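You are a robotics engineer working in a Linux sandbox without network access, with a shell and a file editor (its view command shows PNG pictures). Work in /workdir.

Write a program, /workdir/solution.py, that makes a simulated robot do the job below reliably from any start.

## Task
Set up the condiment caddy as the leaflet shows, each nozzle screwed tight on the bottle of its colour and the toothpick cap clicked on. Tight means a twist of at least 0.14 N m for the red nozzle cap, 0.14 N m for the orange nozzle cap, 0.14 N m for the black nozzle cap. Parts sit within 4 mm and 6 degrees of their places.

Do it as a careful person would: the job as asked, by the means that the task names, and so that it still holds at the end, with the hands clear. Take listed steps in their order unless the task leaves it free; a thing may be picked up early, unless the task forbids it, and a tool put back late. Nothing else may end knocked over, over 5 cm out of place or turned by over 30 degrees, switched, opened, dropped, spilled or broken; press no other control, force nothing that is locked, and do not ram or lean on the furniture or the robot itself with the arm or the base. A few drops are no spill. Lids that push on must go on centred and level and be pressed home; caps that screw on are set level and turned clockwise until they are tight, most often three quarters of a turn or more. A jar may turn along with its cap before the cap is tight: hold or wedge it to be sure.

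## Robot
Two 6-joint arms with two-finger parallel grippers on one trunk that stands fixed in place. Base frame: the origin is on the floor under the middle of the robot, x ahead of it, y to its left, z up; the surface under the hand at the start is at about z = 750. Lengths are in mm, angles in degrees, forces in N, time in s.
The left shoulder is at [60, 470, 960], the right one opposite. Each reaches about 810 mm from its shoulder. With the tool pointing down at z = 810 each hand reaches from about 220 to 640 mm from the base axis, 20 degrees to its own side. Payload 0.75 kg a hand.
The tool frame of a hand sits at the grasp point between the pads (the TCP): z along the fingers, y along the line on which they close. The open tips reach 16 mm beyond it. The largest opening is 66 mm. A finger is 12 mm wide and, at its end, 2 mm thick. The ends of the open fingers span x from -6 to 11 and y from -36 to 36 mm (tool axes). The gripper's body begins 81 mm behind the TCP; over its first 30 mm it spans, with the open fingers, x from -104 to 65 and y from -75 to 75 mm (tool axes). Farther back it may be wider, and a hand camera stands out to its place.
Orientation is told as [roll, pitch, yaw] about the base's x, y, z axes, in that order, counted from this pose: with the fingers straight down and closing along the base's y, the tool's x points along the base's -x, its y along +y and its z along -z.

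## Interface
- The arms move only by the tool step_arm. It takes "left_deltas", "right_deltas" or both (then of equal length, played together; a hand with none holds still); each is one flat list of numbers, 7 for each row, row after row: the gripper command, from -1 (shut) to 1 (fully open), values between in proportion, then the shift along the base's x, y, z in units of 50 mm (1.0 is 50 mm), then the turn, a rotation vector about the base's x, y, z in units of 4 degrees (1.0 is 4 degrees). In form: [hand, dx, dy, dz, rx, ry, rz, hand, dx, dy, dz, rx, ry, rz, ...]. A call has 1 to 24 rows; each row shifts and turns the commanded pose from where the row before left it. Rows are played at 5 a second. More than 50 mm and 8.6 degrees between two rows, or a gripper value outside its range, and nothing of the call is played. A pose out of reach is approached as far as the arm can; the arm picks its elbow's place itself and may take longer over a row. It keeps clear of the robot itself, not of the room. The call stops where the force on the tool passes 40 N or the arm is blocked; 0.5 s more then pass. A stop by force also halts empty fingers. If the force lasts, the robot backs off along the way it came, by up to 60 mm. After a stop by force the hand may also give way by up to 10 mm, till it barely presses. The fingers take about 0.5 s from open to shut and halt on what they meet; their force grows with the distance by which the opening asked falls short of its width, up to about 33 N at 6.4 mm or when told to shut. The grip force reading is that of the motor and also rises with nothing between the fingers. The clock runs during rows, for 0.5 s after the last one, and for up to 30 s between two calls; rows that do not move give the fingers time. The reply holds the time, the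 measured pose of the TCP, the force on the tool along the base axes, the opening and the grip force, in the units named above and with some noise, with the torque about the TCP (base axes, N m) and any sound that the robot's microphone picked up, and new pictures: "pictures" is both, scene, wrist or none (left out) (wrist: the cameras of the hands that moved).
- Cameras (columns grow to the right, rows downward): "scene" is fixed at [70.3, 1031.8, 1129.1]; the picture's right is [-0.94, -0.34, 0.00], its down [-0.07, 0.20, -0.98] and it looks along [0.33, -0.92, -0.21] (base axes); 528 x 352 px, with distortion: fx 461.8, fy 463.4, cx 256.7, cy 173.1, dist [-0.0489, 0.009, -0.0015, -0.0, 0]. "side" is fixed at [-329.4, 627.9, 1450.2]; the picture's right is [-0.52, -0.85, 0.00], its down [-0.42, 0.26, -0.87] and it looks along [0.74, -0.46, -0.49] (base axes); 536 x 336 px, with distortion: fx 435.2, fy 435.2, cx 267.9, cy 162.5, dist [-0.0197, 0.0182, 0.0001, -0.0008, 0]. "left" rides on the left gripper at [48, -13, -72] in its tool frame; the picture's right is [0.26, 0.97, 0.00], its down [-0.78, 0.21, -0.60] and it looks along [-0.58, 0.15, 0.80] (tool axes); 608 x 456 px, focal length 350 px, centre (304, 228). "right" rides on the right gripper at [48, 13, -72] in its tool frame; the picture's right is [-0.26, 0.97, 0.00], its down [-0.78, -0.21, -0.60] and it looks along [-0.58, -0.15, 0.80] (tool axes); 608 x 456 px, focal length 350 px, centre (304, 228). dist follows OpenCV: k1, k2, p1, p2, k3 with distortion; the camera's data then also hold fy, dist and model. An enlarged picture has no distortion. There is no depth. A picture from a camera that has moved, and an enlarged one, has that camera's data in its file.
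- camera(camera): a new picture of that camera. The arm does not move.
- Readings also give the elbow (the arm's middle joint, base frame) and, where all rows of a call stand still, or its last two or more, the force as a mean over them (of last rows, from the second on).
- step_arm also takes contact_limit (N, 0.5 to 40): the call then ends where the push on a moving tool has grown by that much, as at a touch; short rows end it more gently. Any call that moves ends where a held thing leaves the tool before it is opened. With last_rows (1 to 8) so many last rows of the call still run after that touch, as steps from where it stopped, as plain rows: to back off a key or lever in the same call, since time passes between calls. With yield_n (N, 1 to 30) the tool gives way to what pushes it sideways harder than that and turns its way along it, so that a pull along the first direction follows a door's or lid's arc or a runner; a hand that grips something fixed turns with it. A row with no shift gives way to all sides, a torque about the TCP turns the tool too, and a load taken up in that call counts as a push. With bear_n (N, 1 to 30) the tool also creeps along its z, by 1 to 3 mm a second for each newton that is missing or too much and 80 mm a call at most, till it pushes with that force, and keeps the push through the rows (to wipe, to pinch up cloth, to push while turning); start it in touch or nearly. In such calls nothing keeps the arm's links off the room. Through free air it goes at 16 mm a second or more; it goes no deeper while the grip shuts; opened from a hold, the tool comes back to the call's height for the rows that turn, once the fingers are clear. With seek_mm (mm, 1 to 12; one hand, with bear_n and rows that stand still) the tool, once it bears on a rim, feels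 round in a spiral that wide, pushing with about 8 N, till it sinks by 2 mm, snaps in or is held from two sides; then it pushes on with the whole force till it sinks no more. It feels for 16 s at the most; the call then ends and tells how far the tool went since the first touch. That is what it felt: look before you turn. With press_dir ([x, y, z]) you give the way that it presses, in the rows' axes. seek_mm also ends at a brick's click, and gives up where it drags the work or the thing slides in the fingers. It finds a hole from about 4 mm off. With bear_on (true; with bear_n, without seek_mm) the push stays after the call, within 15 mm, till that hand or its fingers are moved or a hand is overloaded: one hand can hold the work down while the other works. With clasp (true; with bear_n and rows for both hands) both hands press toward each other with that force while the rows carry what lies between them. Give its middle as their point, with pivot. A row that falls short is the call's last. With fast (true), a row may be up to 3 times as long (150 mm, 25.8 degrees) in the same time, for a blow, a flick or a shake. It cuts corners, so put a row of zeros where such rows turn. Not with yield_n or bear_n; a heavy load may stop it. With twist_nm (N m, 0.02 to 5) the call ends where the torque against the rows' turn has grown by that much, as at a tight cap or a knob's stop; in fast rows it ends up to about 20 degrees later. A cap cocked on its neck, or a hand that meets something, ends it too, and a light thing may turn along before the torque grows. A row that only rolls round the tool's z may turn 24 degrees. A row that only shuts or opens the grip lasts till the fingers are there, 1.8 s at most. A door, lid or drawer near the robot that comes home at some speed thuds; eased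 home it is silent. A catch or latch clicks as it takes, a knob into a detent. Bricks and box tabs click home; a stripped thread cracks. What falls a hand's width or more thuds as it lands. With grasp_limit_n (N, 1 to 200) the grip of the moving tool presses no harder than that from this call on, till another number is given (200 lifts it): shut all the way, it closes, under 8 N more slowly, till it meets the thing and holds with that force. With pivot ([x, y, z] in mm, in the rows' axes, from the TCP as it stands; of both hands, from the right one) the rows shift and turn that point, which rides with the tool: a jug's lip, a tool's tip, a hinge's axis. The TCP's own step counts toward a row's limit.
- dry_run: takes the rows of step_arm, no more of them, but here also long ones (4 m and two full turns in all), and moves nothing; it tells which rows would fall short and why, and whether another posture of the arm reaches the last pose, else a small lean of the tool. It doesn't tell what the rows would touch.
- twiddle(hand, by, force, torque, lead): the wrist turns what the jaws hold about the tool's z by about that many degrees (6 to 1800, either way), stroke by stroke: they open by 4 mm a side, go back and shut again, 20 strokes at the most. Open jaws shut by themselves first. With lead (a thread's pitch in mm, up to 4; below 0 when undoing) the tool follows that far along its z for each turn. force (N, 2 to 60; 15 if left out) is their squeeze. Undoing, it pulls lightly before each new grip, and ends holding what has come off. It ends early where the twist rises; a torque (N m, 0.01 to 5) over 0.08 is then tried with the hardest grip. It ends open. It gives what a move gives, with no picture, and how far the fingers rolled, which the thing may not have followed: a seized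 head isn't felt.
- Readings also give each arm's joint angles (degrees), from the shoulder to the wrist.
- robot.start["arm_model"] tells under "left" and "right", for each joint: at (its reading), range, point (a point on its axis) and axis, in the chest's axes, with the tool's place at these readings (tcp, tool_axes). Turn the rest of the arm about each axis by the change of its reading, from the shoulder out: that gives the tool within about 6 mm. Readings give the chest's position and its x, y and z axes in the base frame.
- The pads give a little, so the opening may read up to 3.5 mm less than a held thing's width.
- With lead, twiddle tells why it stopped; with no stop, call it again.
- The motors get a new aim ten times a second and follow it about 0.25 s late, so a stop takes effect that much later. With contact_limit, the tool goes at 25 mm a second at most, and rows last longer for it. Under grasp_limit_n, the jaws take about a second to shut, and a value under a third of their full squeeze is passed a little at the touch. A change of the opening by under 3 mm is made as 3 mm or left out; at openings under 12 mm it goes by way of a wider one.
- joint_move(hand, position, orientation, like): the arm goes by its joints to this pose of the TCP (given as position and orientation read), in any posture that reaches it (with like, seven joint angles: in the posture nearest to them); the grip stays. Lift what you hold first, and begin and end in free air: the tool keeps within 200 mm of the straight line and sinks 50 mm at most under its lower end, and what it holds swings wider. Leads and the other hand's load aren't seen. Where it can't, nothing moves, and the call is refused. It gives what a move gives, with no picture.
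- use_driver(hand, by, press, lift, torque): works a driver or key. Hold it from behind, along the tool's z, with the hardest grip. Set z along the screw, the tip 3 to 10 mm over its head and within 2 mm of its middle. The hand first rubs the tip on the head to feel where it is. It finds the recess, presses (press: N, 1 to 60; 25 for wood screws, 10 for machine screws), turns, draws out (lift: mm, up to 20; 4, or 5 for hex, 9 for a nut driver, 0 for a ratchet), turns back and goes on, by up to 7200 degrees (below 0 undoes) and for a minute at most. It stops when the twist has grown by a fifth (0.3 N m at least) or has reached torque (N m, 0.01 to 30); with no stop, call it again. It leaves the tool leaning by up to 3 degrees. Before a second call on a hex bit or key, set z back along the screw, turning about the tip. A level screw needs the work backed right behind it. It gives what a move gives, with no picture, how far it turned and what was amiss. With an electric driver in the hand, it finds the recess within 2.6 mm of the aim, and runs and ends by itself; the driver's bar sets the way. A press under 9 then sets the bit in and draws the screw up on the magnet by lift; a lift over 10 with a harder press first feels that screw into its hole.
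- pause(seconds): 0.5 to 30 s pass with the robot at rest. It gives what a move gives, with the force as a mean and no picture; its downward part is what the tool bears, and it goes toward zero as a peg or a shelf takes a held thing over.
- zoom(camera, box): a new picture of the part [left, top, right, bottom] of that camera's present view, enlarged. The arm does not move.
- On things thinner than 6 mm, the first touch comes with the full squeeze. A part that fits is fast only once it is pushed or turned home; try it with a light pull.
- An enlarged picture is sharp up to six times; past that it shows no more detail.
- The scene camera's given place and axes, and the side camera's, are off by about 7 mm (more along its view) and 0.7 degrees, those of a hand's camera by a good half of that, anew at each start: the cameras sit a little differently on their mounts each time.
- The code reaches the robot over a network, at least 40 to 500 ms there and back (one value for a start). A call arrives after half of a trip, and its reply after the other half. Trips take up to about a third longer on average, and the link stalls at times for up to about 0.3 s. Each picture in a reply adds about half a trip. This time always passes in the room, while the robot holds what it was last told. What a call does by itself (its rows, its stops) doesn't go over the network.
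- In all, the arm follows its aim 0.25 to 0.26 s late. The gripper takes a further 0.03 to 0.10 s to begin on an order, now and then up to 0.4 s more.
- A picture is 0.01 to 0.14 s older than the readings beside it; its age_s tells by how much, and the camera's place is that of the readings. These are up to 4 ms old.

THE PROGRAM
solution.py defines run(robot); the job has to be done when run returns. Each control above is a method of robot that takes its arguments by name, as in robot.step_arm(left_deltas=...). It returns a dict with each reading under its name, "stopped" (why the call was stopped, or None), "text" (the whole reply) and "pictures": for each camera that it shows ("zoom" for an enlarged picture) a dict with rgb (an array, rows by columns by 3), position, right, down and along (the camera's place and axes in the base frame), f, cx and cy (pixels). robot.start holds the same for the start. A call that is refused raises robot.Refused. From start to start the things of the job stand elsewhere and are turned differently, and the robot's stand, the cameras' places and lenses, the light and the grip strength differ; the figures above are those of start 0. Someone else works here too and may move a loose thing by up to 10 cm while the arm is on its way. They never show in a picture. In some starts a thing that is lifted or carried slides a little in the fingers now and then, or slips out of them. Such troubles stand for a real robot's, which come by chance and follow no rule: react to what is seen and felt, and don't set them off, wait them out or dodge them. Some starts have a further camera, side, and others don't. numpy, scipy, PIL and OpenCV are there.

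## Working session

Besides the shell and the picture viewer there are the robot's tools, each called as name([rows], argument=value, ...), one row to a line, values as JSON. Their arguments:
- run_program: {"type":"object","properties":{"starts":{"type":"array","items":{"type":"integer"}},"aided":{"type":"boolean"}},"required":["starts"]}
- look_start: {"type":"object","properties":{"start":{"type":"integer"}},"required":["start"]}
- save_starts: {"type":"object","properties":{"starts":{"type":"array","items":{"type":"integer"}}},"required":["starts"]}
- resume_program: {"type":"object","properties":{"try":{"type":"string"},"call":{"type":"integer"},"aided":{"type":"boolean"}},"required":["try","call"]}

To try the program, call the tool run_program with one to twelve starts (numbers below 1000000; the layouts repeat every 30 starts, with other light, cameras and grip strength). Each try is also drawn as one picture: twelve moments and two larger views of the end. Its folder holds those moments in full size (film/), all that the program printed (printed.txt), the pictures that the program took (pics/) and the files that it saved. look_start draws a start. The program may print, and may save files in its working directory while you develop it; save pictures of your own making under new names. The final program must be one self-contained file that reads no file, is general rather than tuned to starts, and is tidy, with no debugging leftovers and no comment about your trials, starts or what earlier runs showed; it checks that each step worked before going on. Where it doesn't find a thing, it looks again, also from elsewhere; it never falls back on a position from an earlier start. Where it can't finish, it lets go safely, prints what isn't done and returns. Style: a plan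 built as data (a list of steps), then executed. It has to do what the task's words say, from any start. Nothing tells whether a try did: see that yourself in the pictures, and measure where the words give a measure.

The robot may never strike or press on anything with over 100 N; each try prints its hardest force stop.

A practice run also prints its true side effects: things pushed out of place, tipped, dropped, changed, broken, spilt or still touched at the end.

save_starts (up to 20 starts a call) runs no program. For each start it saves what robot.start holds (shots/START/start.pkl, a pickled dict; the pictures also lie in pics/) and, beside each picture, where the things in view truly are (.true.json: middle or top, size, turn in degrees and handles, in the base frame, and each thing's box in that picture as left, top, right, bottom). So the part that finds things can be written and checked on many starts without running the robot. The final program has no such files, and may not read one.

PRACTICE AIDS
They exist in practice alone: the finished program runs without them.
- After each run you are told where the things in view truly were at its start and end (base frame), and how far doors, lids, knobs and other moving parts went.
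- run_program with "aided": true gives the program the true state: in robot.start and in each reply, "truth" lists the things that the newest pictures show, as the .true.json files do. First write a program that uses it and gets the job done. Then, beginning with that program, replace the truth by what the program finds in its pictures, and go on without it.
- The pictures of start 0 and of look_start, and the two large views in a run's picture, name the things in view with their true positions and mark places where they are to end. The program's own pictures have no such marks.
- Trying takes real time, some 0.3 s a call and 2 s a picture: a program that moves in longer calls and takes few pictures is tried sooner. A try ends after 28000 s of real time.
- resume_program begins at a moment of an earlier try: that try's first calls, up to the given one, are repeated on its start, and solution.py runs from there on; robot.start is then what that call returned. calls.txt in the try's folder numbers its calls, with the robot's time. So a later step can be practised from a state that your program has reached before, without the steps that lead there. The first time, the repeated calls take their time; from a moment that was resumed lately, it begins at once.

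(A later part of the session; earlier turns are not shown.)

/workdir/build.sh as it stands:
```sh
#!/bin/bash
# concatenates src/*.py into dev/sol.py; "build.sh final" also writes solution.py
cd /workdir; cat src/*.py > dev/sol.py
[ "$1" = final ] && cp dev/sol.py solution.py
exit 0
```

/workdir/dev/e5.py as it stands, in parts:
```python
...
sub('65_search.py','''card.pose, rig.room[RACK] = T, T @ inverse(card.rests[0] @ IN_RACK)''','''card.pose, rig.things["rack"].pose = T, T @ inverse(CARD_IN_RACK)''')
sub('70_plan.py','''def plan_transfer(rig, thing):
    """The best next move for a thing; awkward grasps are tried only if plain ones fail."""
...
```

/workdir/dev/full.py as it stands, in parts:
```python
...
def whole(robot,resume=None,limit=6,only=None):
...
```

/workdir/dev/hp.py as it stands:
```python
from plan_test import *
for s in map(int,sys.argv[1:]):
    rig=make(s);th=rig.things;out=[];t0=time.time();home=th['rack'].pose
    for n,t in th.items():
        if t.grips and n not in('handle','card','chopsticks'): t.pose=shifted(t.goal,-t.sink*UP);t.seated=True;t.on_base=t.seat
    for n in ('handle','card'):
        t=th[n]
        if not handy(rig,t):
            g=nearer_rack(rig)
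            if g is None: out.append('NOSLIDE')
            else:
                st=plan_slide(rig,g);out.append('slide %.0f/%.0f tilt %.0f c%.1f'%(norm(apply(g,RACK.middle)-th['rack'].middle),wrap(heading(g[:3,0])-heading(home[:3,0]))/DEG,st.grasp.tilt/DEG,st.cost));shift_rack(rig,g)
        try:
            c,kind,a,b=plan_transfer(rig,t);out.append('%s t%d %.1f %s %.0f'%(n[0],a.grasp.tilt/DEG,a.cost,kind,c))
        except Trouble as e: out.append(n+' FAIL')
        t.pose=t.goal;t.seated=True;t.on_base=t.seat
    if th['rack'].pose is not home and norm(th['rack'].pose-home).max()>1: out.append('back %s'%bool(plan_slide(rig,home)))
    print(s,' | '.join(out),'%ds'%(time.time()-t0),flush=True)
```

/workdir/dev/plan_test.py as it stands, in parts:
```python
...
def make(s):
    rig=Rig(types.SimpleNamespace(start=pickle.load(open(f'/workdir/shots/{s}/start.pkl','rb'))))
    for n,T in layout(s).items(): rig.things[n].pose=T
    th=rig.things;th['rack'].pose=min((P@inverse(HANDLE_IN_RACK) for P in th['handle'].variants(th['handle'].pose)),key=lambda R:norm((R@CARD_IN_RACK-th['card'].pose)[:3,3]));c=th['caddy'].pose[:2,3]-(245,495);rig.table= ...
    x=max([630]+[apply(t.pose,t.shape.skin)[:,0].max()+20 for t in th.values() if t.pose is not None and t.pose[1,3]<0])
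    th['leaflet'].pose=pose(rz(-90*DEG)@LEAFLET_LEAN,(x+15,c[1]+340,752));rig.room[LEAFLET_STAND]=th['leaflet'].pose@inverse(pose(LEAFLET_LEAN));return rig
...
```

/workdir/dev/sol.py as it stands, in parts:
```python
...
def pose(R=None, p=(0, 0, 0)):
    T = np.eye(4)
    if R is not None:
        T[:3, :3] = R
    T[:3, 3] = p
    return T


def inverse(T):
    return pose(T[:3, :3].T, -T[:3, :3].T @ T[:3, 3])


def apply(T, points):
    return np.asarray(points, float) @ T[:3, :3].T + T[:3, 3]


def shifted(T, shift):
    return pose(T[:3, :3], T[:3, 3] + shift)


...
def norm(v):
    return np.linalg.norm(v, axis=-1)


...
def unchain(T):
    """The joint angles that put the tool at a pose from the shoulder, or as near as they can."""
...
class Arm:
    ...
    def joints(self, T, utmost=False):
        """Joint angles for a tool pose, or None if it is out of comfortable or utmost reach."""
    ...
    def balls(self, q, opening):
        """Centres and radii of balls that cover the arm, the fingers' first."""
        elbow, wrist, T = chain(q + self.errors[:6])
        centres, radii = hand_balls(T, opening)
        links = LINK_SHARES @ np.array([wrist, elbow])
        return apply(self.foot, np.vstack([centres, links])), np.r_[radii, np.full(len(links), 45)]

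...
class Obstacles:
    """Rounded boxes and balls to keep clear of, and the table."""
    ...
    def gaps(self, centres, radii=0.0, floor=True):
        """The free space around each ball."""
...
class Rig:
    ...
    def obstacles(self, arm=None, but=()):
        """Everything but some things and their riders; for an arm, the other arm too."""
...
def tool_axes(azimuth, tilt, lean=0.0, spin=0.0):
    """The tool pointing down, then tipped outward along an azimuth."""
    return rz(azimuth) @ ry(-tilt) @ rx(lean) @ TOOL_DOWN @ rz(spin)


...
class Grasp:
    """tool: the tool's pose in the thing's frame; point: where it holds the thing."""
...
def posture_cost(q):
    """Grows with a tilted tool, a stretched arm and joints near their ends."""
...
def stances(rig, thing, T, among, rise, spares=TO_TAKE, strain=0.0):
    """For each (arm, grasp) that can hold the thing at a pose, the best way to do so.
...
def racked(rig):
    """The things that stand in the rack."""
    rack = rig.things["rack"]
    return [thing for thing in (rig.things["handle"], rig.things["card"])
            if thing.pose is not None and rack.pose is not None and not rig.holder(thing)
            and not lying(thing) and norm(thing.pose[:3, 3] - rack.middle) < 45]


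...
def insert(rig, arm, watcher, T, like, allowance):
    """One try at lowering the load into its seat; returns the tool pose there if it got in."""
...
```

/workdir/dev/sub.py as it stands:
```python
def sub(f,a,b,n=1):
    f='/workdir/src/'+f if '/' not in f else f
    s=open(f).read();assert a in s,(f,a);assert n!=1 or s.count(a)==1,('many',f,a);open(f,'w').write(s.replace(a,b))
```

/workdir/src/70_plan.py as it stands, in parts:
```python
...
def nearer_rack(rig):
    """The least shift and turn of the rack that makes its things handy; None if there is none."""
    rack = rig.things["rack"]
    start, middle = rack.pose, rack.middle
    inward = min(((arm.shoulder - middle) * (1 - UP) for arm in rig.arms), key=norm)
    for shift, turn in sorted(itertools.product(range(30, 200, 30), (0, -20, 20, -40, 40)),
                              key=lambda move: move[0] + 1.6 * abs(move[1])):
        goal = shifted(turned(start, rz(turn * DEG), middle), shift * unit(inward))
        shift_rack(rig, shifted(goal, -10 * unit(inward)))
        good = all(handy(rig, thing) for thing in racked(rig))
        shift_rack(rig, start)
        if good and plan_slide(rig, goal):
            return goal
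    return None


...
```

View /workdir/shots/22/pics/000_scene.png

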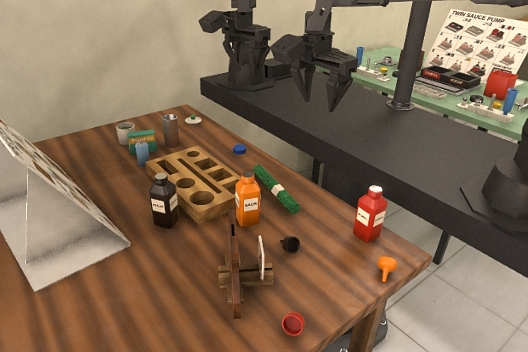

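```bash
cd /workdir/dev; export OMP_NUM_THREADS=1; cat > t1.py <<'E'
from plan_test import *
for s in (9,22,3):
    rig=make(s);th=rig.things
    for n,t in th.items():
        if t.grips and n not in('handle','card','chopsticks'): t.pose=shifted(t.goal,-t.sink*UP);t.seated=True;t.on_base=t.seat
    rack=th['rack'];obst=rig.obstacles(but=[rack]);arm=rig.arms[0]
    for x in (-61,):
      for tilt in range(-70,71,10):
        point=np.array([x, 0, 3.5 + 6 * abs(np.sin(tilt * DEG))])
        g=Grasp(pose(tool_axes(0, tilt * DEG), point) @ pose(p=(-PAD, 0, -TIP)), point, 40)
        T=rack.pose@g.tool;q=arm.joints(T)
        if q is None: print(s,x,tilt,'unreach',arm.joints(T,True) is not None, norm((arm.from_foot@T)[:3,3]-HAND*T[:3,2]).round(),(unchain(arm.from_foot@T)/DEG).round());continue
        c,r=arm.balls(q,54);gp=obst.gaps(c,r,floor=False);h=c[:,2]-r-TABLE
        print(s,x,tilt,gp[:FINGERS_END].min().round(1),gp[FINGERS_END:].min().round(1),h[:FINGERS_END].min().round(1),h[FINGERS_END:].min().round(1),posture_cost(q).round(1))
E
python3 t1.py | awk '$3>=0'
```

```text
9 -61 0 0.5 -4.5 3.5 80.5 0.0
9 -61 10 0.0 5.8 3.5 76.2 0.1
9 -61 20 2.8 18.7 3.5 65.3 0.2
9 -61 30 unreach True 443.0 [-22.  38.  97.  18.  16. -26.]
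9 -61 40 unreach False 414.0 [ -22.   37.  105.  107.    7. -115.]
9 -61 50 unreach True 391.0 [ -23.   39.  111.  156.   21. -164.]
9 -61 60 unreach False 376.0 [ -24.   42.  115.  163.   37. -172.]
9 -61 70 unreach False 370.0 [ -24.   47.  116.  166.   53. -176.]
22 -61 0 0.5 -4.5 3.5 80.5 0.0
22 -61 10 0.5 5.8 3.5 76.2 0.1
22 -61 20 3.4 19.2 3.5 65.3 0.2
22 -61 30 unreach True 430.0 [-22.  37. 101. -20.  14.  28.]
22 -61 40 unreach False 401.0 [ -22.   36.  108. -120.    8.  128.]
22 -61 50 unreach True 378.0 [ -21.   37.  114. -157.   22.  166.]
22 -61 60 unreach False 363.0 [ -20.   41.  118. -164.   39.  173.]
22 -61 70 unreach False 358.0 [ -20.   46.  119. -166.   55.  176.]
3 -61 0 unreach False 619.0 [-24.  78.  11.   0.  91.   8.]
3 -61 10 -0.1 5.8 3.5 76.2 0.4
3 -61 20 2.7 18.8 3.5 65.3 0.2
3 -61 30 6.5 31.2 3.5 52.0 0.4
3 -61 40 unreach False 483.0 [-21.  46.  86. -39.  11.  47.]
3 -61 50 unreach False 459.0 [ -20.   46.   93. -133.   12.  141.]
3 -61 60 unreach True 443.0 [ -20.   48.   97. -156.   27.  165.]
3 -61 70 unreach False 436.0 [ -19.   52.   99. -162.   42.  171.]
```

```bash
cd /workdir/dev; export OMP_NUM_THREADS=1; cat > t1.py <<'E'
from plan_test import *
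for s in (9,22):
    rig=make(s);th=rig.things
    for n,t in th.items():
        if t.grips and n not in('handle','card','chopsticks'): t.pose=shifted(t.goal,-t.sink*UP);t.seated=True;t.on_base=t.seat
    rack=th['rack'];obst=rig.obstacles(but=[rack]);arm=rig.arms[0]
    for x in (-61,-65):
      for tilt in range(5,26,5):
        point=np.array([x, 0, 3.5 + 6 * abs(np.sin(tilt * DEG))])
        g=Grasp(pose(tool_axes(0, tilt * DEG), point) @ pose(p=(-PAD, 0, -TIP)), point, 40)
        o=[]
        for b in (0,25,50):
            T=rack.pose@g.tool;T=shifted(T,-b*T[:3,2]);q=unchain(arm.from_foot@T)
            c,r=arm.balls(q,60);gp=obst.gaps(c,r,floor=False)
            o.append('J5 %.0f f %.1f b %.1f'%(q[4]/DEG,gp[:FINGERS_END].min(),gp[FINGERS_END:].min()))
        print(s,x,tilt,o)
E
python3 t1.py
```

```text
9 -61 5 ['J5 57 f 3.0 b -0.1', 'J5 60 f 3.0 b 24.8', 'J5 62 f 3.9 b 46.8']
9 -61 10 ['J5 48 f 3.0 b 5.8', 'J5 51 f 4.3 b 30.8', 'J5 53 f 8.6 b 54.0']
9 -61 15 ['J5 40 f 3.4 b 12.9', 'J5 42 f 6.5 b 35.9', 'J5 44 f 14.5 b 54.0']
9 -61 20 ['J5 32 f 4.6 b 18.7', 'J5 33 f 11.6 b 40.7', 'J5 35 f 20.5 b 54.0']
9 -61 25 ['J5 24 f 6.0 b 24.8', 'J5 25 f 14.2 b 46.0', 'J5 27 f 24.7 b 54.0']
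9 -65 5 ['J5 56 f 3.7 b -0.1', 'J5 59 f 4.0 b 24.8', 'J5 62 f 6.1 b 49.7']
9 -65 10 ['J5 48 f 4.1 b 7.1', 'J5 50 f 5.4 b 31.8', 'J5 52 f 11.9 b 54.0']
9 -65 15 ['J5 39 f 5.3 b 14.3', 'J5 41 f 9.5 b 38.1', 'J5 44 f 18.3 b 54.0']
9 -65 20 ['J5 31 f 7.8 b 22.1', 'J5 33 f 15.3 b 43.4', 'J5 35 f 24.5 b 54.0']
9 -65 25 ['J5 23 f 9.6 b 28.5', 'J5 24 f 18.1 b 49.2', 'J5 26 f 28.7 b 54.0']
22 -61 5 ['J5 55 f 3.2 b -0.1', 'J5 57 f 3.4 b 24.8', 'J5 60 f 4.5 b 46.8']
22 -61 10 ['J5 46 f 3.3 b 5.8', 'J5 49 f 4.6 b 30.8', 'J5 51 f 9.1 b 54.0']
22 -61 15 ['J5 38 f 3.9 b 13.3', 'J5 40 f 7.1 b 36.2', 'J5 42 f 15.2 b 54.0']
22 -61 20 ['J5 30 f 5.2 b 19.2', 'J5 32 f 12.2 b 41.1', 'J5 34 f 21.1 b 54.0']
22 -61 25 ['J5 22 f 6.6 b 25.4', 'J5 23 f 14.8 b 46.5', 'J5 25 f 25.3 b 54.0']
22 -65 5 ['J5 54 f 3.9 b -0.1', 'J5 56 f 4.5 b 24.8', 'J5 59 f 6.6 b 49.7']
22 -65 10 ['J5 46 f 4.6 b 7.1', 'J5 48 f 5.8 b 31.8', 'J5 50 f 12.5 b 54.0']
22 -65 15 ['J5 37 f 5.7 b 14.3', 'J5 39 f 10.2 b 38.4', 'J5 42 f 18.9 b 54.0']
22 -65 20 ['J5 29 f 8.4 b 22.7', 'J5 31 f 15.9 b 43.8', 'J5 33 f 25.1 b 54.0']
22 -65 25 ['J5 21 f 10.2 b 29.1', 'J5 23 f 18.8 b 49.6', 'J5 25 f 29.3 b 54.0']
```

```bash
cd /workdir/dev; export OMP_NUM_THREADS=1; cat > t1.py <<'E'
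from plan_test import *
for s in (9,22):
    rig=make(s);th=rig.things
    for n,t in th.items():
        if t.grips and n not in('handle','card','chopsticks'): t.pose=shifted(t.goal,-t.sink*UP);t.seated=True;t.on_base=t.seat
    rack=th['rack']
    parts = [rack, *racked(rig)]
    obstacles = rig.obstacles(but=parts)
    skin = np.vstack([apply(inverse(rack.pose) @ part.pose, part.shape.skin) for part in parts])
    ends = [Grasp(pose(tool_axes(0, tilt * DEG), point) @ pose(p=(-PAD, 0, -TIP)), point, 40)
            for tilt in range(-60, 61, 10) for x in (-61, 20)
            for point in [np.array([x, 0, 3.5 + 6 * abs(np.sin(tilt * DEG))])]]
    S=stances(rig, rack, rack.pose, itertools.product(rig.arms, ends), 0)
    print(len(S),obstacles.gaps(apply(rack.pose,skin),floor=False).min())
    for n,t in th.items():
        g=Obstacles([(t.shape,t.pose)]).gaps(apply(rack.pose,skin),floor=False).min()
        if g<30: print(n,g)
E
python3 t1.py
```

```text
0 87.34951605482297
handle -3.2862601528904634e-14
card 0.0
rack -2.842170943040401e-14
0 88.86372289511459
handle -3.9968028886505635e-14
card -0.004079091366816501
rack -3.552713678800501e-14
```

```bash
cd /workdir/dev; export OMP_NUM_THREADS=1; python3 - <<'E'
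from sub import sub
sub('70_plan.py','for tilt in range(-60, 61, 10) for x in (-61, 20)\n','for tilt in range(-60, 61, 5) for x in (-64, 21)\n')
sub('70_plan.py','itertools.product(range(30, 200, 30), (0, -20, 20, -40, 40))','itertools.product(range(20, 200, 20), (0, -20, 20, -40, 40))')
E
../build.sh; python3 hp.py 9 22 10 16 & python3 hp.py 3 7 14 ; wait
```

```text
3 slide 40/-20 tilt 25 c0.3 | h t50 1.5 seat 4 | c t59 1.8 seat 4 | back True 1s
9 slide 40/0 tilt 20 c0.9 | h t29 1.0 hands 6 | c t19 0.7 hands 5 | back True 1s
7 slide 20/40 tilt 30 c0.3 | h t50 1.6 hands 6 | c t29 1.1 hands 5 | back True 0s
14 slide 20/20 tilt 25 c0.3 | h t59 1.8 seat 5 | c t19 0.7 hands 5 | back True 0s
22 slide 20/0 tilt 20 c0.8 | h t29 0.7 hands 5 | c t59 1.4 seat 3 | back True 1s
10 slide 40/0 tilt 25 c0.4 | h t50 1.8 hands 6 | c t29 0.9 hands 5 | back True 1s
16 slide 20/20 tilt 25 c0.3 | h t29 0.9 seat 3 | c t39 0.7 seat 2 | back True 1s
```

```bash
cd /workdir; cat > solution.py <<'E'
import sys;sys.path.insert(0,'/workdir/dev')
from full import *
@guarded
def run(robot): whole(robot,only=['handle','card','rack'])
E
```

```text
(no output)
```

run_program(starts=[3,7,9,22], aided=true)

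```text
start 3: the program ran to its end; ended at 345 s after 174 calls; force stops 0; side effects: none; picture: runs/031_start3/film.png
truly, at the start (base frame, mm): condiment caddy middle [525.0, -104.0, 767.0], turned 98.0 degrees; handle board middle [677.0, 192.0, 813.0], turned -122.0 degrees; table number middle [635.0, 219.0, 793.0], turned -122.0 degrees; chilli sauce bottle middle [441.0, 143.0, 810.0], turned 65.0 degrees; tomato sauce bottle middle [321.0, 210.0, 810.0], turned -90.0 degrees; soy sauce bottle middle [509.0, 351.0, 810.0], turned 92.0 degrees; relish pot middle [588.0, -314.0, 776.0], turned 32.0 degrees; pot lid middle [364.0, -348.0, 763.0], turned -167.0 degrees; chopstick cup middle [463.0, -298.0, 795.0], turned 133.0 degrees; chopstick bundle middle [368.0, -153.0, 763.0], turned 178.0 degrees; toothpick jar middle [296.0, -231.0, 781.0], turned -31.0 degrees; tissue box middle [451.0, -456.0, 781.0], turned -150.0 degrees; red nozzle cap middle [396.0, 209.0, 762.0], turned -55.0 degrees; orange nozzle cap middle [387.0, -12.0, 762.0], turned 9.0 degrees; black nozzle cap middle [526.0, 140.0, 762.0], turned 139.0 degrees; toothpick jar cap middle [482.0, -372.0, 757.0], turned 152.0 degrees
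truly, at the end (base frame, mm): condiment caddy middle [525.0, -104.0, 767.0], turned 98.0 degrees; handle board middle [525.0, -104.0, 813.0], turned 98.0 degrees; table number middle [527.0, -103.0, 889.0], turned 98.0 degrees; chilli sauce bottle middle [441.0, 143.0, 810.0], turned 65.0 degrees; tomato sauce bottle middle [321.0, 210.0, 810.0], turned -90.0 degrees; soy sauce bottle middle [509.0, 351.0, 810.0], turned 92.0 degrees; relish pot middle [588.0, -314.0, 776.0], turned 32.0 degrees; pot lid middle [364.0, -348.0, 763.0], turned -167.0 degrees; chopstick cup middle [463.0, -298.0, 795.0], turned 133.0 degrees; chopstick bundle middle [368.0, -153.0, 763.0], turned 178.0 degrees; toothpick jar middle [296.0, -231.0, 781.0], turned -31.0 degrees; tissue box middle [451.0, -456.0, 781.0], turned -150.0 degrees; red nozzle cap middle [396.0, 209.0, 762.0], turned -55.0 degrees; orange nozzle cap middle [387.0, -12.0, 762.0], turned 9.0 degrees; black nozzle cap middle [524.0, 137.0, 762.0], turned 165.0 degrees; toothpick jar cap middle [482.0, -372.0, 757.0], turned 152.0 degrees
174 calls 345 s sim 628 s real 110 s cpu

start 7: the program ran to its end; ended at 465 s after 222 calls; force stops 0; side effects: none; picture: runs/031_start7/film.png
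truly, at the start (base frame, mm): condiment caddy middle [586.0, -138.0, 767.0], turned -92.0 degrees; handle board middle [708.0, 163.0, 813.0], turned -112.0 degrees; table number middle [662.0, 182.0, 793.0], turned -112.0 degrees; chilli sauce bottle middle [408.0, 312.0, 810.0], turned -67.0 degrees; tomato sauce bottle middle [489.0, 244.0, 810.0], turned 178.0 degrees; soy sauce bottle middle [594.0, 48.0, 810.0], turned 35.0 degrees; relish pot middle [532.0, -335.0, 776.0], turned 99.0 degrees; pot lid middle [419.0, -372.0, 763.0], turned -24.0 degrees; chopstick cup middle [539.0, -473.0, 795.0], turned -122.0 degrees; chopstick bundle middle [433.0, -141.0, 763.0], turned 159.0 degrees; toothpick jar middle [742.0, -373.0, 781.0], turned -118.0 degrees; tissue box middle [400.0, -493.0, 781.0], turned -55.0 degrees; red nozzle cap middle [577.0, 285.0, 762.0], turned -1.0 degrees; orange nozzle cap middle [450.0, 93.0, 762.0], turned -12.0 degrees; black nozzle cap middle [473.0, 177.0, 762.0], turned 95.0 degrees; toothpick jar cap middle [756.0, -438.0, 757.0], turned -127.0 degrees
truly, at the end (base frame, mm): condiment caddy middle [586.0, -138.0, 767.0], turned -92.0 degrees; handle board middle [585.0, -137.0, 813.0], turned -92.0 degrees; table number middle [586.0, -137.0, 889.0], turned -91.0 degrees; chilli sauce bottle middle [408.0, 312.0, 810.0], turned -67.0 degrees; tomato sauce bottle middle [489.0, 244.0, 810.0], turned 178.0 degrees; soy sauce bottle middle [594.0, 48.0, 810.0], turned 35.0 degrees; relish pot middle [532.0, -335.0, 776.0], turned 99.0 degrees; pot lid middle [419.0, -372.0, 763.0], turned -24.0 degrees; chopstick cup middle [539.0, -473.0, 795.0], turned -122.0 degrees; chopstick bundle middle [433.0, -141.0, 763.0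], turned 159.0 degrees; toothpick jar middle [742.0, -373.0, 781.0], turned -118.0 degrees; tissue box middle [400.0, -493.0, 781.0], turned -55.0 degrees; red nozzle cap middle [577.0, 285.0, 762.0], turned -1.0 degrees; orange nozzle cap middle [450.0, 93.0, 762.0], turned -12.0 degrees; black nozzle cap middle [473.0, 177.0, 762.0], turned 95.0 degrees; toothpick jar cap middle [756.0, -438.0, 757.0], turned -127.0 degrees
Trouble: no way is found to slide the rack.
Trouble: no way is found to slide the rack.
Trouble: no way is found to slide the rack.
Trouble: no way is found to slide the rack.
Trouble: no way is found to slide the rack.
Trouble: no way is found to slide the rack.
                                  ^^^^^^^^^^^^^^^^^^^^^^^^^^^^^^^
RuntimeError: dev abort

222 calls 465 s sim 862 s real 149 s cpu

start 9: the program ran to its end; ended at 384 s after 167 calls; force stops 0; side effects: none; picture: runs/031_start9/film.png
truly, at the start (base frame, mm): condiment caddy middle [538.0, -39.0, 767.0], turned 83.0 degrees; handle board middle [635.0, 273.0, 813.0], turned -102.0 degrees; table number middle [586.0, 283.0, 793.0], turned -102.0 degrees; chilli sauce bottle middle [340.0, 395.0, 810.0], turned 99.0 degrees; tomato sauce bottle middle [398.0, 308.0, 810.0], turned -36.0 degrees; soy sauce bottle middle [396.0, 3.0, 810.0], turned -154.0 degrees; relish pot middle [524.0, -252.0, 776.0], turned -76.0 degrees; pot lid middle [582.0, -346.0, 763.0], turned -97.0 degrees; chopstick cup middle [332.0, -175.0, 795.0], turned 94.0 degrees; chopstick bundle middle [315.0, 26.0, 763.0], turned -178.0 degrees; toothpick jar middle [612.0, -250.0, 781.0], turned 105.0 degrees; tissue box middle [452.0, -326.0, 781.0], turned -162.0 degrees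; red nozzle cap middle [376.0, 124.0, 762.0], turned 144.0 degrees; orange nozzle cap middle [341.0, 200.0, 772.0], turned -104.0 degrees; black nozzle cap middle [487.0, 154.0, 762.0], turned -15.0 degrees; toothpick jar cap middle [360.0, -273.0, 757.0], turned 2.0 degrees
truly, at the end (base frame, mm): condiment caddy middle [538.0, -39.0, 767.0], turned 83.0 degrees; handle board middle [538.0, -39.0, 813.0], turned -97.0 degrees; table number middle [539.0, -38.0, 889.0], turned -97.0 degrees; chilli sauce bottle middle [340.0, 395.0, 810.0], turned 99.0 degrees; tomato sauce bottle middle [398.0, 308.0, 810.0], turned -36.0 degrees; soy sauce bottle middle [396.0, 3.0, 810.0], turned -154.0 degrees; relish pot middle [524.0, -252.0, 776.0], turned -76.0 degrees; pot lid middle [582.0, -346.0, 763.0], turned -97.0 degrees; chopstick cup middle [332.0, -175.0, 795.0], turned 94.0 degrees; chopstick bundle middle [315.0, 26.0, 763.0], turned -178.0 degrees; toothpick jar middle [612.0, -250.0, 781.0], turned 105.0 degrees; tissue box middle [452.0, -326.0, 781.0], turned -162.0 degrees; red nozzle cap middle [376.0, 124.0, 762.0], turned 144.0 degrees; orange nozzle cap middle [341.0, 200.0, 772.0], turned -104.0 degrees; black nozzle cap middle [487.0, 154.0, 762.0], turned -15.0 degrees; toothpick jar cap middle [360.0, -273.0, 757.0], turned 2.0 degrees
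167 calls 384 s sim 665 s real 111 s cpu

start 22: the program ran to its end; ended at 345 s after 167 calls; force stops 0; side effects: none; picture: runs/031_start22/film.png
truly, at the start (base frame, mm): condiment caddy middle [490.0, -93.0, 767.0], turned -90.0 degrees; handle board middle [599.0, 218.0, 813.0], turned -122.0 degrees; table number middle [557.0, 244.0, 793.0], turned -122.0 degrees; chilli sauce bottle middle [300.0, 286.0, 810.0], turned -4.0 degrees; tomato sauce bottle middle [474.0, 92.0, 810.0], turned -111.0 degrees; soy sauce bottle middle [622.0, -9.0, 810.0], turned -58.0 degrees; relish pot middle [538.0, -433.0, 776.0], turned -154.0 degrees; pot lid middle [306.0, -438.0, 763.0], turned 171.0 degrees; chopstick cup middle [439.0, -334.0, 795.0], turned -107.0 degrees; chopstick bundle middle [352.0, 41.0, 763.0], turned 168.0 degrees; toothpick jar middle [555.0, -276.0, 781.0], turned 28.0 degrees; tissue box middle [527.0, -343.0, 781.0], turned -17.0 degrees; red nozzle cap middle [577.0, 362.0, 762.0], turned -151.0 degrees; orange nozzle cap middle [366.0, 385.0, 762.0], turned 31.0 degrees; black nozzle cap middle [463.0, 212.0, 762.0], turned -96.0 degrees; toothpick jar cap middle [300.0, -180.0, 757.0], turned -141.0 degrees
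truly, at the end (base frame, mm): condiment caddy middle [490.0, -93.0, 767.0], turned -90.0 degrees; handle board middle [490.0, -92.0, 813.0], turned 90.0 degrees; table number middle [490.0, -93.0, 889.0], turned -90.0 degrees; chilli sauce bottle middle [300.0, 286.0, 810.0], turned -4.0 degrees; tomato sauce bottle middle [474.0, 92.0, 810.0], turned -111.0 degrees; soy sauce bottle middle [622.0, -9.0, 810.0], turned -58.0 degrees; relish pot middle [538.0, -433.0, 776.0], turned -154.0 degrees; pot lid middle [306.0, -438.0, 763.0], turned 171.0 degrees; chopstick cup middle [439.0, -334.0, 795.0], turned -107.0 degrees; chopstick bundle middle [352.0, 41.0, 763.0], turned 168.0 degrees; toothpick jar middle [555.0, -276.0, 781.0], turned 28.0 degrees; tissue box middle [527.0, -343.0, 781.0], turned -17.0 degrees; red nozzle cap middle [577.0, 362.0, 762.0], turned -151.0 degrees; orange nozzle cap middle [366.0, 385.0, 762.0], turned 31.0 degrees; black nozzle cap middle [460.0, 212.0, 762.0], turned -122.0 degrees; toothpick jar cap middle [300.0, -180.0, 757.0], turned -141.0 degrees
167 calls 345 s sim 577 s real 79 s cpu
```

```bash
cd /workdir; for s in 3 7 9 22; do echo == $s; grep -E "SLID|PLAN|MOVED|CHECK|RECOVER|LOOKED|rack |shut" runs/031_start$s/log.txt | cut -c1-170 | head -32; done
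```

```text
== 3
  62   126  LOOKED [ 240. -588.] [] 88s cpu
  62   126  CHECKPOINT survey
  62   126  SLIDE [674. 201.] [650. 203.] -20
  65   162   v031 rack 0.45/151 d [-1.5  0.4 -0.1] [-0.  -0.1 -0.1] err None
  67   164   v032 rack 0.51/154 d [-1.3 -0.1  0.2] [-0.   0.  -0.7] err None
  70   170     MOVED handle [678.0, 192.0, 813.0] 0 -> [657.0, 195.0, 814.0] 1
  70   170     MOVED card [636.0, 219.0, 793.0] 0 -> [626.0, 235.0, 795.0] 1
  74   174   v033 rack 0.51/157 d [ 1.4 -0.2  0.3] [-0.  -0.   0.4] err None
  74   174  SLID [0.4 2.1 0. ] home 40
  74   174  PLAN handle 3.4 L tilt 50 z101 x-45 w12 op 32 at [652. 205. 758.] lean 0 seat L tilt 50 z101 x-45 w12 op 26 at [526. -98. 758.] lean 0 0s
  80   185  shut handle miss [ 1.2 -1.7 -0.5] F [8.6, -8.5, 3.2] M [0.02, 0.38, 0.25] op 11.6
 102   223  CHECK handle True [0.4 0.  0.1] true off seat [0. 0. 0.] tilt 0.0 yaw 0.0
 102   223  CHECKPOINT 
 102   223  PLAN card 5.1 L tilt 20 z57 x18 w4 op 24 at [621. 243. 758.] lean 0 hands R tilt 40 z57 x-18 w4 op 24 at [400. -10. 904.] lean 10 1s
 109   237  shut card miss [-0.2 -0.6  0. ] F [-14.9, 9.4, 0.8] M [-0.01, -0.04, -0.02] op 2.8
 120   258  shut card miss [1.1 0.8 0. ] F [-6.8, -7.5, 0.5] M [0.25, 0.01, -0.02] op 2.8
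 144   289  CHECK card True [1.7 0.  0.3] true off seat [-1.1 -2.1  0. ] tilt 3.0 yaw 0.0
 144   289  CHECKPOINT 
 144   289  SLIDE [651. 205.] [671. 201.] 19
 147   296   v056 rack 0.50/302 d [-2.9  3.2  0.1] [-0.  -0.1 -0. ] err None
 149   299   v057 rack 0.53/309 d [-0.2  0.   0. ] [-0. -0. -0.] err None
 160   313   v058 rack 0.52/310 d [ 0.3 -0.4  0.3] [-0. -0.  0.] err None
 160   313  SLID [-2.1  2.4  0. ] home 3
 160   313  CHECKPOINT 
 173   339   CHECK handle True [0.3 0.  0. ] true off seat [0. 0. 0.] tilt 0.0 yaw 0.0
 173   339   CHECK card True [1.6 0.  0.7] true off seat [-1.1 -2.1  0. ] tilt 3.0 yaw 0.0
== 7
  61   124  LOOKED [ 336. -640.] ['handle off 4', 'red bottle off 4'] 92s cpu
  61   124  CHECKPOINT survey
  61   124  SLIDE [704. 165.] [686. 188.] 40
  64   159   v031 rack 0.35/142 d [-1.7  1.1 -0.1] [ 0.  -0.   0.1] err None
  66   162   v032 rack 0.43/154 d [-0.  -0.4 -0.1] [-0.   0.  -0.2] err None
  69   169     MOVED handle [708.0, 163.0, 813.0] 0 -> [693.0, 186.0, 813.0] 0
  69   169     MOVED card [662.0, 182.0, 793.0] 0 -> [645.0, 170.0, 793.0] 0
  70   170      MOVED card [645.0, 170.0, 793.0] 0 -> [650.0, 171.0, 798.0] 5
  71   171     MOVED card [650.0, 171.0, 798.0] 5 -> [647.0, 169.0, 793.0] 1
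  73   173   v033 rack 0.33/155 d [-0.1 -2.3  0.8] [ 0.  -0.  -0.9] err None
  73   173  SLID [-0.2 -3.6  0. ] home 63
  73   173  PLAN handle 5.0 L tilt 50 z101 x45 w12 op 32 at [688. 187. 758.] lean 0 hands R tilt 30 z101 x0 w12 op 32 at [400.  -5. 857.] lean 10 0s
  79   185  shut handle miss [1.5 0.3 0.6] F [-11.8, 3.1, 1.8] M [-0.11, -0.01, 0.13] op 11.7
  90   209  shut handle miss [ 1.1 -0.   0.3] F [-7.5, -7.0, -0.6] M [0.06, 0.14, 0.13] op 11.8
 153   356  CHECK handle True [1.4 0.  0. ] true off seat [-1. -0.  0.] tilt 0.0 yaw 0.0
 153   356  CHECKPOINT 
 153   356  PLAN card 5.2 L tilt 30 z57 x18 w4 op 24 at [640. 172. 758.] lean 0 hands R tilt 30 z57 x-18 w4 op 24 at [400.   0. 903.] lean 0 0s
 161   374  shut card miss [ 0.2 -0.3  0.1] F [-14.3, 5.0, 1.9] M [0.04, -0.03, 0.01] op 3.1
 171   391  shut card miss [0.2 0.2 0.1] F [-7.9, -8.4, -0.3] M [-0.02, -0.14, -0.01] op 3.1
 211   453  CHECK card True [1.4 0.  0. ] true off seat [-0.  1.  0.] tilt 0.0 yaw 1.0
 211   453  CHECKPOINT 
 211   453  SLIDE [686. 185.] [702. 166.] -39
 211   453  slide_rack raised no way is found to slide the rack
 211   453   RECOVER no way is found to slide the rack False
 214   457  SLIDE [686. 185.] [702. 166.] -39
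 214   457  slide_rack raised no way is found to slide the rack
 214   457   RECOVER no way is found to slide the rack False
 216   459  SLIDE [686. 185.] [702. 166.] -39
 216   459  slide_rack raised no way is found to slide the rack
 216   459   RECOVER no way is found to slide the rack False
 218   461  SLIDE [686. 185.] [702. 166.] -39
 218   461  slide_rack raised no way is found to slide the rack
== 9
  61   137  LOOKED [ 240. -540.] [] 85s cpu
  61   137  CHECKPOINT survey
  61   137  SLIDE [633. 276.] [595. 289.] 0
  64   172   v031 rack 0.39/142 d [-1.1  0.1  0.2] [ 0.  -0.  -0.6] err None
  66   175   v032 rack 0.43/152 d [ 0.  -0.   0.5] [ 0.  -0.  -0.3] err None
  69   182     MOVED handle [635.0, 273.0, 813.0] 0 -> [599.0, 286.0, 813.0] 0
  69   182     MOVED card [586.0, 283.0, 793.0] 0 -> [550.0, 296.0, 794.0] 0
  73   186   v033 rack 0.41/151 d [-1.  -0.6  1. ] [ 0.  -0.1 -0.3] err None
  73   186  SLID [-0.6 -0.2  0. ] home 41
  73   186  PLAN handle 3.8 L tilt 50 z101 x45 w12 op 32 at [597. 290. 758.] lean 0 seat L tilt 50 z101 x45 w12 op 26 at [536. -36. 758.] lean 0 0s
  80   201  shut handle miss [0.8 0.6 0.2] F [17.2, 1.1, -0.3] M [0.05, 0.13, -0.18] op 11.5
 100   238  CHECK handle True [1.1 0.  0.1] true off seat [-1.  -0.1  0. ] tilt 0.0 yaw 0.0
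 100   238  CHECKPOINT 
 100   238  PLAN card 4.8 L tilt 70 z57 x0 w4 op 24 at [548. 299. 758.] lean 0 seat L tilt 70 z57 x0 w4 op 18 at [536. -37. 854.] lean 0 0s
 112   264  shut card miss [-0.4  0.6 -2.2] F [5.1, 1.7, 2.2] M [-0.03, 0.1, -0.32] op 3.1
 141   326  CHECK card True [1.1 0.  2. ] true off seat [-1.1  0.9  0. ] tilt 0.0 yaw 0.0
 141   326  CHECKPOINT 
 141   326  SLIDE [595. 289.] [632. 276.] -1
 144   335   v056 rack 0.47/302 d [0.9 0.8 0.8] [ 0. -0.  1.] err None
 146   338   v057 rack 0.48/315 d [-0.7 -0.2  0.6] [ 0.  -0.   0.1] err None
 153   350   v058 rack 0.48/311 d [2.6 0.3 0.9] [-0.  -0.  -1.2] err None
 153   350  SLID [ 2.9 -1.8  0. ] home 5
 153   350  CHECKPOINT 
 166   377   CHECK handle True [0.8 0.  0. ] true off seat [0. 0. 0.] tilt 0.0 yaw 0.0
 166   377   CHECK card True [0.9 0.  0.2] true off seat [-1.1  0.9  0. ] tilt 0.0 yaw 0.0
== 22
  61   125  LOOKED [ 248. -588.] [] 63s cpu
  61   125  CHECKPOINT survey
  61   125  SLIDE [602. 225.] [583. 233.] 0
  64   160   v031 rack 0.47/150 d [-1.2  0.5  0.3] [-0.  -0.  -0.1] err None
  66   162   v032 rack 0.51/151 d [-0.5 -0.4  0.6] [-0.  -0.  -0.6] err None
  69   167     MOVED handle [599.0, 217.0, 813.0] 0 -> [584.0, 226.0, 814.0] 1
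  69   167     MOVED card [557.0, 244.0, 793.0] 0 -> [541.0, 252.0, 795.0] 1
  73   172   v033 rack 0.46/157 d [0.8 0.2 0.9] [-0.  -0.  -0.2] err None
  73   172  SLID [0.1 0.9 0. ] home 20
  73   172  PLAN handle 4.2 L tilt 30 z101 x0 w12 op 32 at [585. 234. 758.] lean 0 hands R tilt 30 z101 x-45 w12 op 32 at [400.  22. 859.] lean 0 1s
  82   191  shut handle miss [ 0.7 -1.1 -1. ] F [6.2, -5.7, 4.6] M [-0.07, 0.41, 0.17] op 11.6
  97   220  shut handle miss [1.3 0.9 0.7] F [-1.9, -1.7, 1.4] M [-0.14, 0.19, 0.14] op 11.6
 119   252  CHECK handle True [1.  0.  0.1] true off seat [1. 0. 0.] tilt 0.0 yaw 0.0
 119   252  CHECKPOINT 
 119   252  PLAN card 3.3 L tilt 50 z57 x18 w4 op 24 at [542. 259. 758.] lean 0 seat L tilt 50 z57 x18 w4 op 18 at [496. -88. 854.] lean 0 0s
 127   271  shut card miss [-0.5  0.6 -0.5] F [21.1, -1.9, -0.4] M [0.04, 0.21, -0.22] op 2.7
 151   307  CHECK card True [0.6 0.  0.2] true off seat [-1.  0.  0.] tilt 0.0 yaw 0.0
 151   307  CHECKPOINT 
 166   338   CHECK handle True [0.4 0.  0.1] true off seat [-1.  0.  0.] tilt 0.0 yaw 0.0
 166   338   CHECK card True [0.5 0.  0.1] true off seat [-1.  0.  0.] tilt 0.0 yaw 0.0
```

```bash
cd /workdir; sed -n '/ 90   209/,/ 211   453  CHECKP/p' runs/031_start7/log.txt | cut -c1-185
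```

```text
  90   209  shut handle miss [ 1.1 -0.   0.3] F [-7.5, -7.0, -0.6] M [0.06, 0.14, 0.13] op 11.8
  90   209  let go miss [ 3.5  1.8 -0.1] F [-4.1, 4.0, -0.7] M [0.01, -0.09, 0.03] op 11.7
  95   216  v040 held handle True 0.71/111 False d [-1.2  1.1 -0.1] [ 2.1  0.8 -0.1] err [-1.2  1.8  0.6] op 11.7
  95   216  ONWARD handle seat R tilt 28 z101 x0 w12 op 26 at [ 582. -137.  758.] lean 0 0.7 0s
  98   227  watch [-246.  147.  127.] 0.5s
 100   227   v041,042 held handle True 0.51/358 0.51 d [ 1.4 -0.1  0. ] [-0.6 -1.  -0.1] err [0.4 0.8 1.3] op 11.7
 100   227   v041,042 caddy 0.74/368 d [-0.3  0.4  0.4] [0.  0.1 0. ] err [-0.3  0.4  0.4]
 100   227  lined [ 2.6 33.9  1.1] true off seat [ 2.   0.1 33. ] tilt 1.0 yaw 0.0
 101   235  settled [0.3 0.8 1.1]
 103   240   wiggled 1.5 h 25.1 miss [-1.3 -2.6 -1. ] F [-17.3, -7.8, -0.5] M [0.11, -0.23, -0.1] op 11.7
 104   244   wiggled 2.5 h 23.0 miss [-1.8 -3.2 -2. ] F [-17.8, -6.9, -1.0] M [0.09, -0.22, -0.09] op 11.7
 105   248   wiggled 3.5 h 20.4 miss [-0.5 -2.8 -2.5] F [-18.1, -6.1, -0.2] M [0.04, -0.19, -0.13] op 11.7
 105   248  lowered 18.0 True h 20.4 miss [-0.5 -2.8 -2.5] F [-18.1, -6.1, -0.2] M [0.04, -0.19, -0.13] op 11.7
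 107   254   wiggled 1.0 h 13.4 miss [-0.6 -2.   0.6] F [-17.4, -7.2, 0.0] M [0.01, -0.15, -0.06] op 11.7
 108   257   wiggled 2.0 h 13.3 miss [-0.9 -2.  -0. ] F [-10.4, -4.5, 0.5] M [-0.11, -0.22, -0.11] op 11.7
 108   257  lowered -2 False h 13.3 miss [-0.9 -2.  -0. ] F [-10.4, -4.5, 0.5] M [-0.11, -0.22, -0.11] op 11.7
 110   257   v043,044 held handle True 0.55/322 0.55 d [-0.7 -5.8  0.3] [-7.7  0.8 -0. ] err [-0.5  0.3  1. ] op 11.7
 110   257   v043,044 caddy 0.74/393 d [ 0.2 -0.3  0.2] [ 0.   0.1 -0. ] err [-0.1  0.1  0.2]
 110   257  lined [ 8.  14.3  8.1] true off seat [ 0.4 -0.7 13.5] tilt 8.0 yaw 0.0
 113   265   v045,046 held handle True 0.56/344 False d [ 0.4 -0.6  0.1] [-1.1 -0.6 -0. ] err [-0.1  0.4  1.5] op 11.7
 113   265   v045,046 caddy 0.78/386 d [-0.2  0.2  0.4] [0.  0.1 0. ] err [-0.3  0.3  0.4]
 113   265  lined [ 3.  48.1  2. ] true off seat [ 1.   1.1 47. ] tilt 2.0 yaw 0.0
 120   277  settled [ 0.6  0.5 -0.1]
 122   282   wiggled 1.5 h 20.1 miss [-1.1 -2.2 -6.1] F [-7.8, -2.4, 1.0] M [-0.01, -0.09, -0.04] op 11.7
 122   282  lowered 18.0 True h 20.1 miss [-1.1 -2.2 -6.1] F [-7.8, -2.4, 1.0] M [-0.01, -0.09, -0.04] op 11.7
 124   288   wiggled 1.0 h 12.2 miss [-1.3  1.7  0.2] F [-15.4, -4.5, 1.3] M [0.21, -0.24, -0.2] op 11.7
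 125   291   wiggled 2.0 h 12.0 miss [-0.5  0.7 -0.2] F [-7.2, -2.8, 5.2] M [-0.03, -0.01, -0.01] op 11.7
 125   291  lowered -2 False h 12.0 miss [-0.5  0.7 -0.2] F [-7.2, -2.8, 5.2] M [-0.03, -0.01, -0.01] op 11.7
 127   291   v047,048 held handle True 0.55/324 0.55 d [-0.2 -6.   1.2] [-7.9  0.6 -0.1] err [ 0.1 -0.1  0.7] op 11.7
 127   291   v047,048 caddy 0.74/389 d [ 0.1 -0.3  0.2] [-0.   0.1 -0. ] err [-0.1 -0.   0.2]
 127   291  lined [ 5.1 14.   8. ] true off seat [-2.6 -0.8 13.5] tilt 8.0 yaw 0.0
 130   300   v049,050 held handle True 0.54/351 0.56 d [ 0.1 -1.2  0.8] [-0.9 -0.2  0.4] err [ 0.2 -0.3  1.5] op 11.7
 130   300   v049,050 caddy 0.76/377 d [-0.3  0.   0.4] [-0.  0.  0.] err [-0.5 -0.   0.4]
 130   300  lined [ 2.9 43.1  1.1] true off seat [-0.  2. 42.] tilt 1.0 yaw 0.0
 133   311  settled [-0.2  0.8 -0.8]
 135   316   wiggled 1.5 h 26.3 miss [-1.   0.  -0.4] F [-12.4, -3.6, 6.5] M [-0.08, -0.1, -0.07] op 11.7
 136   320   wiggled 2.5 h 25.7 miss [-0.5 -0.  -0.6] F [-12.2, -4.1, 4.8] M [0.12, -0.11, -0.22] op 11.7
 137   324   wiggled 3.5 h 24.8 miss [ 0.2 -0.4 -0.9] F [-12.9, -4.5, 6.9] M [-0.03, -0.07, -0.25] op 11.7
 137   324  lowered 18.0 False h 24.8 miss [ 0.2 -0.4 -0.9] F [-12.9, -4.5, 6.9] M [-0.03, -0.07, -0.25] op 11.7
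 139   324   v051,052 held handle True 0.50/310 0.51 d [ 0.1 -0.4  1. ] [-0.4  0.1 -0.2] err [1.2 0.4 0.2] op 11.7
 139   324   v051,052 caddy 0.72/371 d [0.1 0.1 0.4] [-0.   0.1 -0. ] err [-0.3  0.   0.4]
 139   324  lined [ 0.8 25.9  1. ] true off seat [-0.9 -2.  26. ] tilt 2.0 yaw 0.0
 142   332   v053,054 held handle True 0.54/349 0.54 d [-0.5  0.3  0.6] [0.5 0.6 0.5] err [0.2 0.1 1. ] op 11.7
 142   332   v053,054 caddy 0.76/381 d [-0.1  0.2  0.6] [-0.  0. -0.] err [-0.4  0.2  0.6]
 142   332  lined [ 2.5 40.4  1.5] true off seat [-1.8 -3.  40. ] tilt 2.0 yaw 0.0
 143   340  settled [ 0.2  0.7 -0.1]
 145   345   wiggled 1.5 h 18.0 miss [-2.1 -1.2 -8.3] F [-9.7, -2.3, 0.0] M [0.03, -0.3, -0.2] op 11.7
 145   345  lowered 18.0 True h 18.0 miss [-2.1 -1.2 -8.3] F [-9.7, -2.3, 0.0] M [0.03, -0.3, -0.2] op 11.7
 146   346  lowered -2 True h 1.2 miss [0.8 0.6 3.2] F [0.6, -0.8, 3.4] M [-0.12, 0.21, 0.29] op 11.7
 148   346   v055,056 held handle True 0.53/330 0.54 d [-0.3  0.2 -0.8] [0.1 0.1 0. ] err [0.4 0.  1. ] op 11.7
 148   346   v055,056 caddy 0.73/403 d [ 0.1 -0.1  0.4] [-0.   0.1  0. ] err [-0.3  0.1  0.4]
 148   346  lined [1.1 0.6 0.3] true off seat [-1. -0.  0.] tilt 0.0 yaw 0.0
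 148   346  let go miss [0.8 0.6 3.2] F [0.6, -0.8, 3.4] M [-0.12, 0.21, 0.29] op 11.7
 153   356   v057,058 caddy 0.75/471 d [0.  0.1 0.4] [ 0.   0.1 -0. ] err [-0.3  0.2  0.4]
 153   356   v057,058 handle 0.50/435 0.40/480 0.36/425 d [-0.2  1.4  1.6] [-0.2 -1.1  0. ] err [-0.5  0.5  1.6]
 153   356  CHECK handle True [1.4 0.  0. ] true off seat [-1. -0.  0.] tilt 0.0 yaw 0.0
 153   356  CHECKPOINT 
 153   356  PLAN card 5.2 L tilt 30 z57 x18 w4 op 24 at [640. 172. 758.] lean 0 hands R tilt 30 z57 x-18 w4 op 24 at [400.   0. 903.] lean 0 0s
 157   368  v059 card 0.67/61 d [-0.2 -2.3  0.1] [ 0.3 -0.6 -0. ] err [ 2.3 -0.5  0.1]
 159   371  v060 card 0.71/69 d [-0.1 -0.1 -0.1] [ 0.3 -0.4 -0.1] err [ 2.2 -0.6 -0.1]
 160   373  settled [-0.1 -0.2  0.3]
 161   374  shut card miss [ 0.2 -0.3  0.1] F [-14.3, 5.0, 1.9] M [0.04, -0.03, 0.01] op 3.1
 163   376  v061 held card True 0.69/57 False d [-0.1  0.   0.2] [ 0.2  0.2 -0.1] err [ 1.8 -0.4  0.2] op 3.0
 163   376  ONWARD card hands R tilt 30 z57 x-18 w4 op 24 at [400.   0. 903.] lean 0 0.6 0s
 165   382  v062 held card True 0.73/57 False d [ 0.3  0.2 -0.1] [ 0.2 -0.1  0.1] err [0.4 1.4 0.6] op 3.0
 167   386  v063 card 0.84/55 d [0.6 0.1 0.2] [-0.1 -0.4  0.1] err [0.7 0.9 0.6]
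 169   388  v064 card 0.69/68 d [ 0.3 -0.2  0. ] [-0.2 -0.   0.2] err [1.3 0.7 0.9]
 170   390  settled [ 0.3 -0.2 -0.1]
 171   391  shut card miss [0.2 0.2 0.1] F [-7.9, -8.4, -0.3] M [-0.02, -0.14, -0.01] op 3.1
 171   391  let go miss [-0.5  1.  -1.7] F [6.4, -5.9, -1.3] M [-0.01, 0.11, -0.01] op 3.0
 176   398  v065 held card True 0.73/59 False d [ 0.  -0.1  0.1] [-0.3  0.  -0.2] err [ 0.6  0.8 -0.2] op 3.0
 176   398  ONWARD card seat R tilt 30 z57 x-18 w4 op 18 at [ 582. -136.  854.] lean 0 0.7 0s
 179   409  watch [-309.  110.  158.] 0.2s
 181   409   v066,067 held card True 0.57/186 False d [-0.3  0.3  0.1] [ 0.3 -0.   0.2] err [-0.7  0.8  1.1] op 3.0
 181   409   v066,067 handle 0.57/338 d [ 1.9 -0.4 -0.3] [-0.  0. -0.] err [ 1.3  0.1 -0.3]
 181   409  lined [ 4.  30.4  0.4] true off seat [ 0.5 -2.  29. ] tilt 1.0 yaw 0.0
 184   413  settled [ 0.6  0.2 -0.2]
 186   419   wiggled 1.5 h 15.0 miss [ 0.7 -1.  -0. ] F [-3.5, -2.1, 6.0] M [0.03, 0.02, 0.02] op 3.0
 187   423   wiggled 2.5 h 14.9 miss [ 1.2 -1.   0. ] F [-15.5, -6.2, 2.4] M [0.19, -0.15, -0.15] op 3.0
 188   427   wiggled 3.5 h 14.8 miss [ 0.6 -1.2 -0. ] F [-13.7, -6.1, 5.0] M [-0.03, -0.2, -0.1] op 3.0
 188   427  lowered 6 False h 14.8 miss [ 0.6 -1.2 -0. ] F [-13.7, -6.1, 5.0] M [-0.03, -0.2, -0.1] op 3.0
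 190   427   v068,069 held card True 0.61/183 False d [0.2 0.2 0.2] [ 0.4 -0.2 -0.1] err [0.2 0.1 0.8] op 3.0
 190   427   v068,069 handle 0.58/325 d [ 1.1 -0.4 -1.1] [-0.1  0.1 -0.2] err [ 2.3 -0.3 -1.1]
 190   427  lined [ 0.9 15.9  0.5] true off seat [ 0.9  2.  14. ] tilt 0.0 yaw 0.0
 193   429   v070,071 held card True 0.58/180 False d [ 0.3  0.  -0.2] [ 0.1  0.1 -0.2] err [-0.   0.7  0.2] op 3.0
 193   429   v070,071 handle 0.56/333 d [ 0.1 -0.2 -1.4] [-0.2  0.  -0.2] err [ 2.4 -0.4 -1.4]
 193   429  lined [ 1.3 33.6  0.4] true off seat [ 1.9  3.1 32. ] tilt 0.0 yaw -1.0
 200   437  settled [ 0.   0.3 -1.8]
 202   443   wiggled 1.5 h 16.0 miss [-1.  -0.4 -0.1] F [-14.9, -5.0, 2.9] M [0.08, -0.25, -0.16] op 3.0
 203   447   wiggled 2.5 h 7.5 miss [-2.7 -0.1 -8.1] F [-17.9, -6.0, -2.1] M [0.16, -0.21, -0.12] op 3.0
 203   447  lowered 6 True h 7.5 miss [-2.7 -0.1 -8.1] F [-17.9, -6.0, -2.1] M [0.16, -0.21, -0.12] op 3.0
 204   448  lowered -2 True h 1.8 miss [1.9 0.2 3.5] F [10.5, 2.6, 9.7] M [-0.17, 0.24, 0.14] op 3.1
 206   448   v072,073 held card True 0.73/148 False d [-0.6  0.1  0.6] [0.7 1.2 0.4] err [-0.2  0.3  1.1] op 3.1
 206   448   v072,073 handle 0.50/327 d [0.8 0.2 0.1] [-0.   0.2  0.2] err [ 2.2 -0.2  0.1]
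 206   448  lined [0.6 1.  1.5] true off seat [-2.8  3.  -0. ] tilt 2.0 yaw 0.0
 206   448  let go miss [1.9 0.2 3.5] F [10.5, 2.6, 9.7] M [-0.17, 0.24, 0.14] op 3.1
 211   453   v074,075 handle 0.48/375 d [-2.8  0.1  0.1] [-0.  -0.1  0. ] err [ 1.4 -0.1  0.1]
 211   453   v074,075 card 0.58/197 d [-1.5  0.3  1. ] [-0.5 -3.   0. ] err [1.6 0.1 1. ]
 211   453  CHECK card True [1.4 0.  0. ] true off seat [-0.  1.  0.] tilt 0.0 yaw 1.0
 211   453  CHECKPOINT 
```

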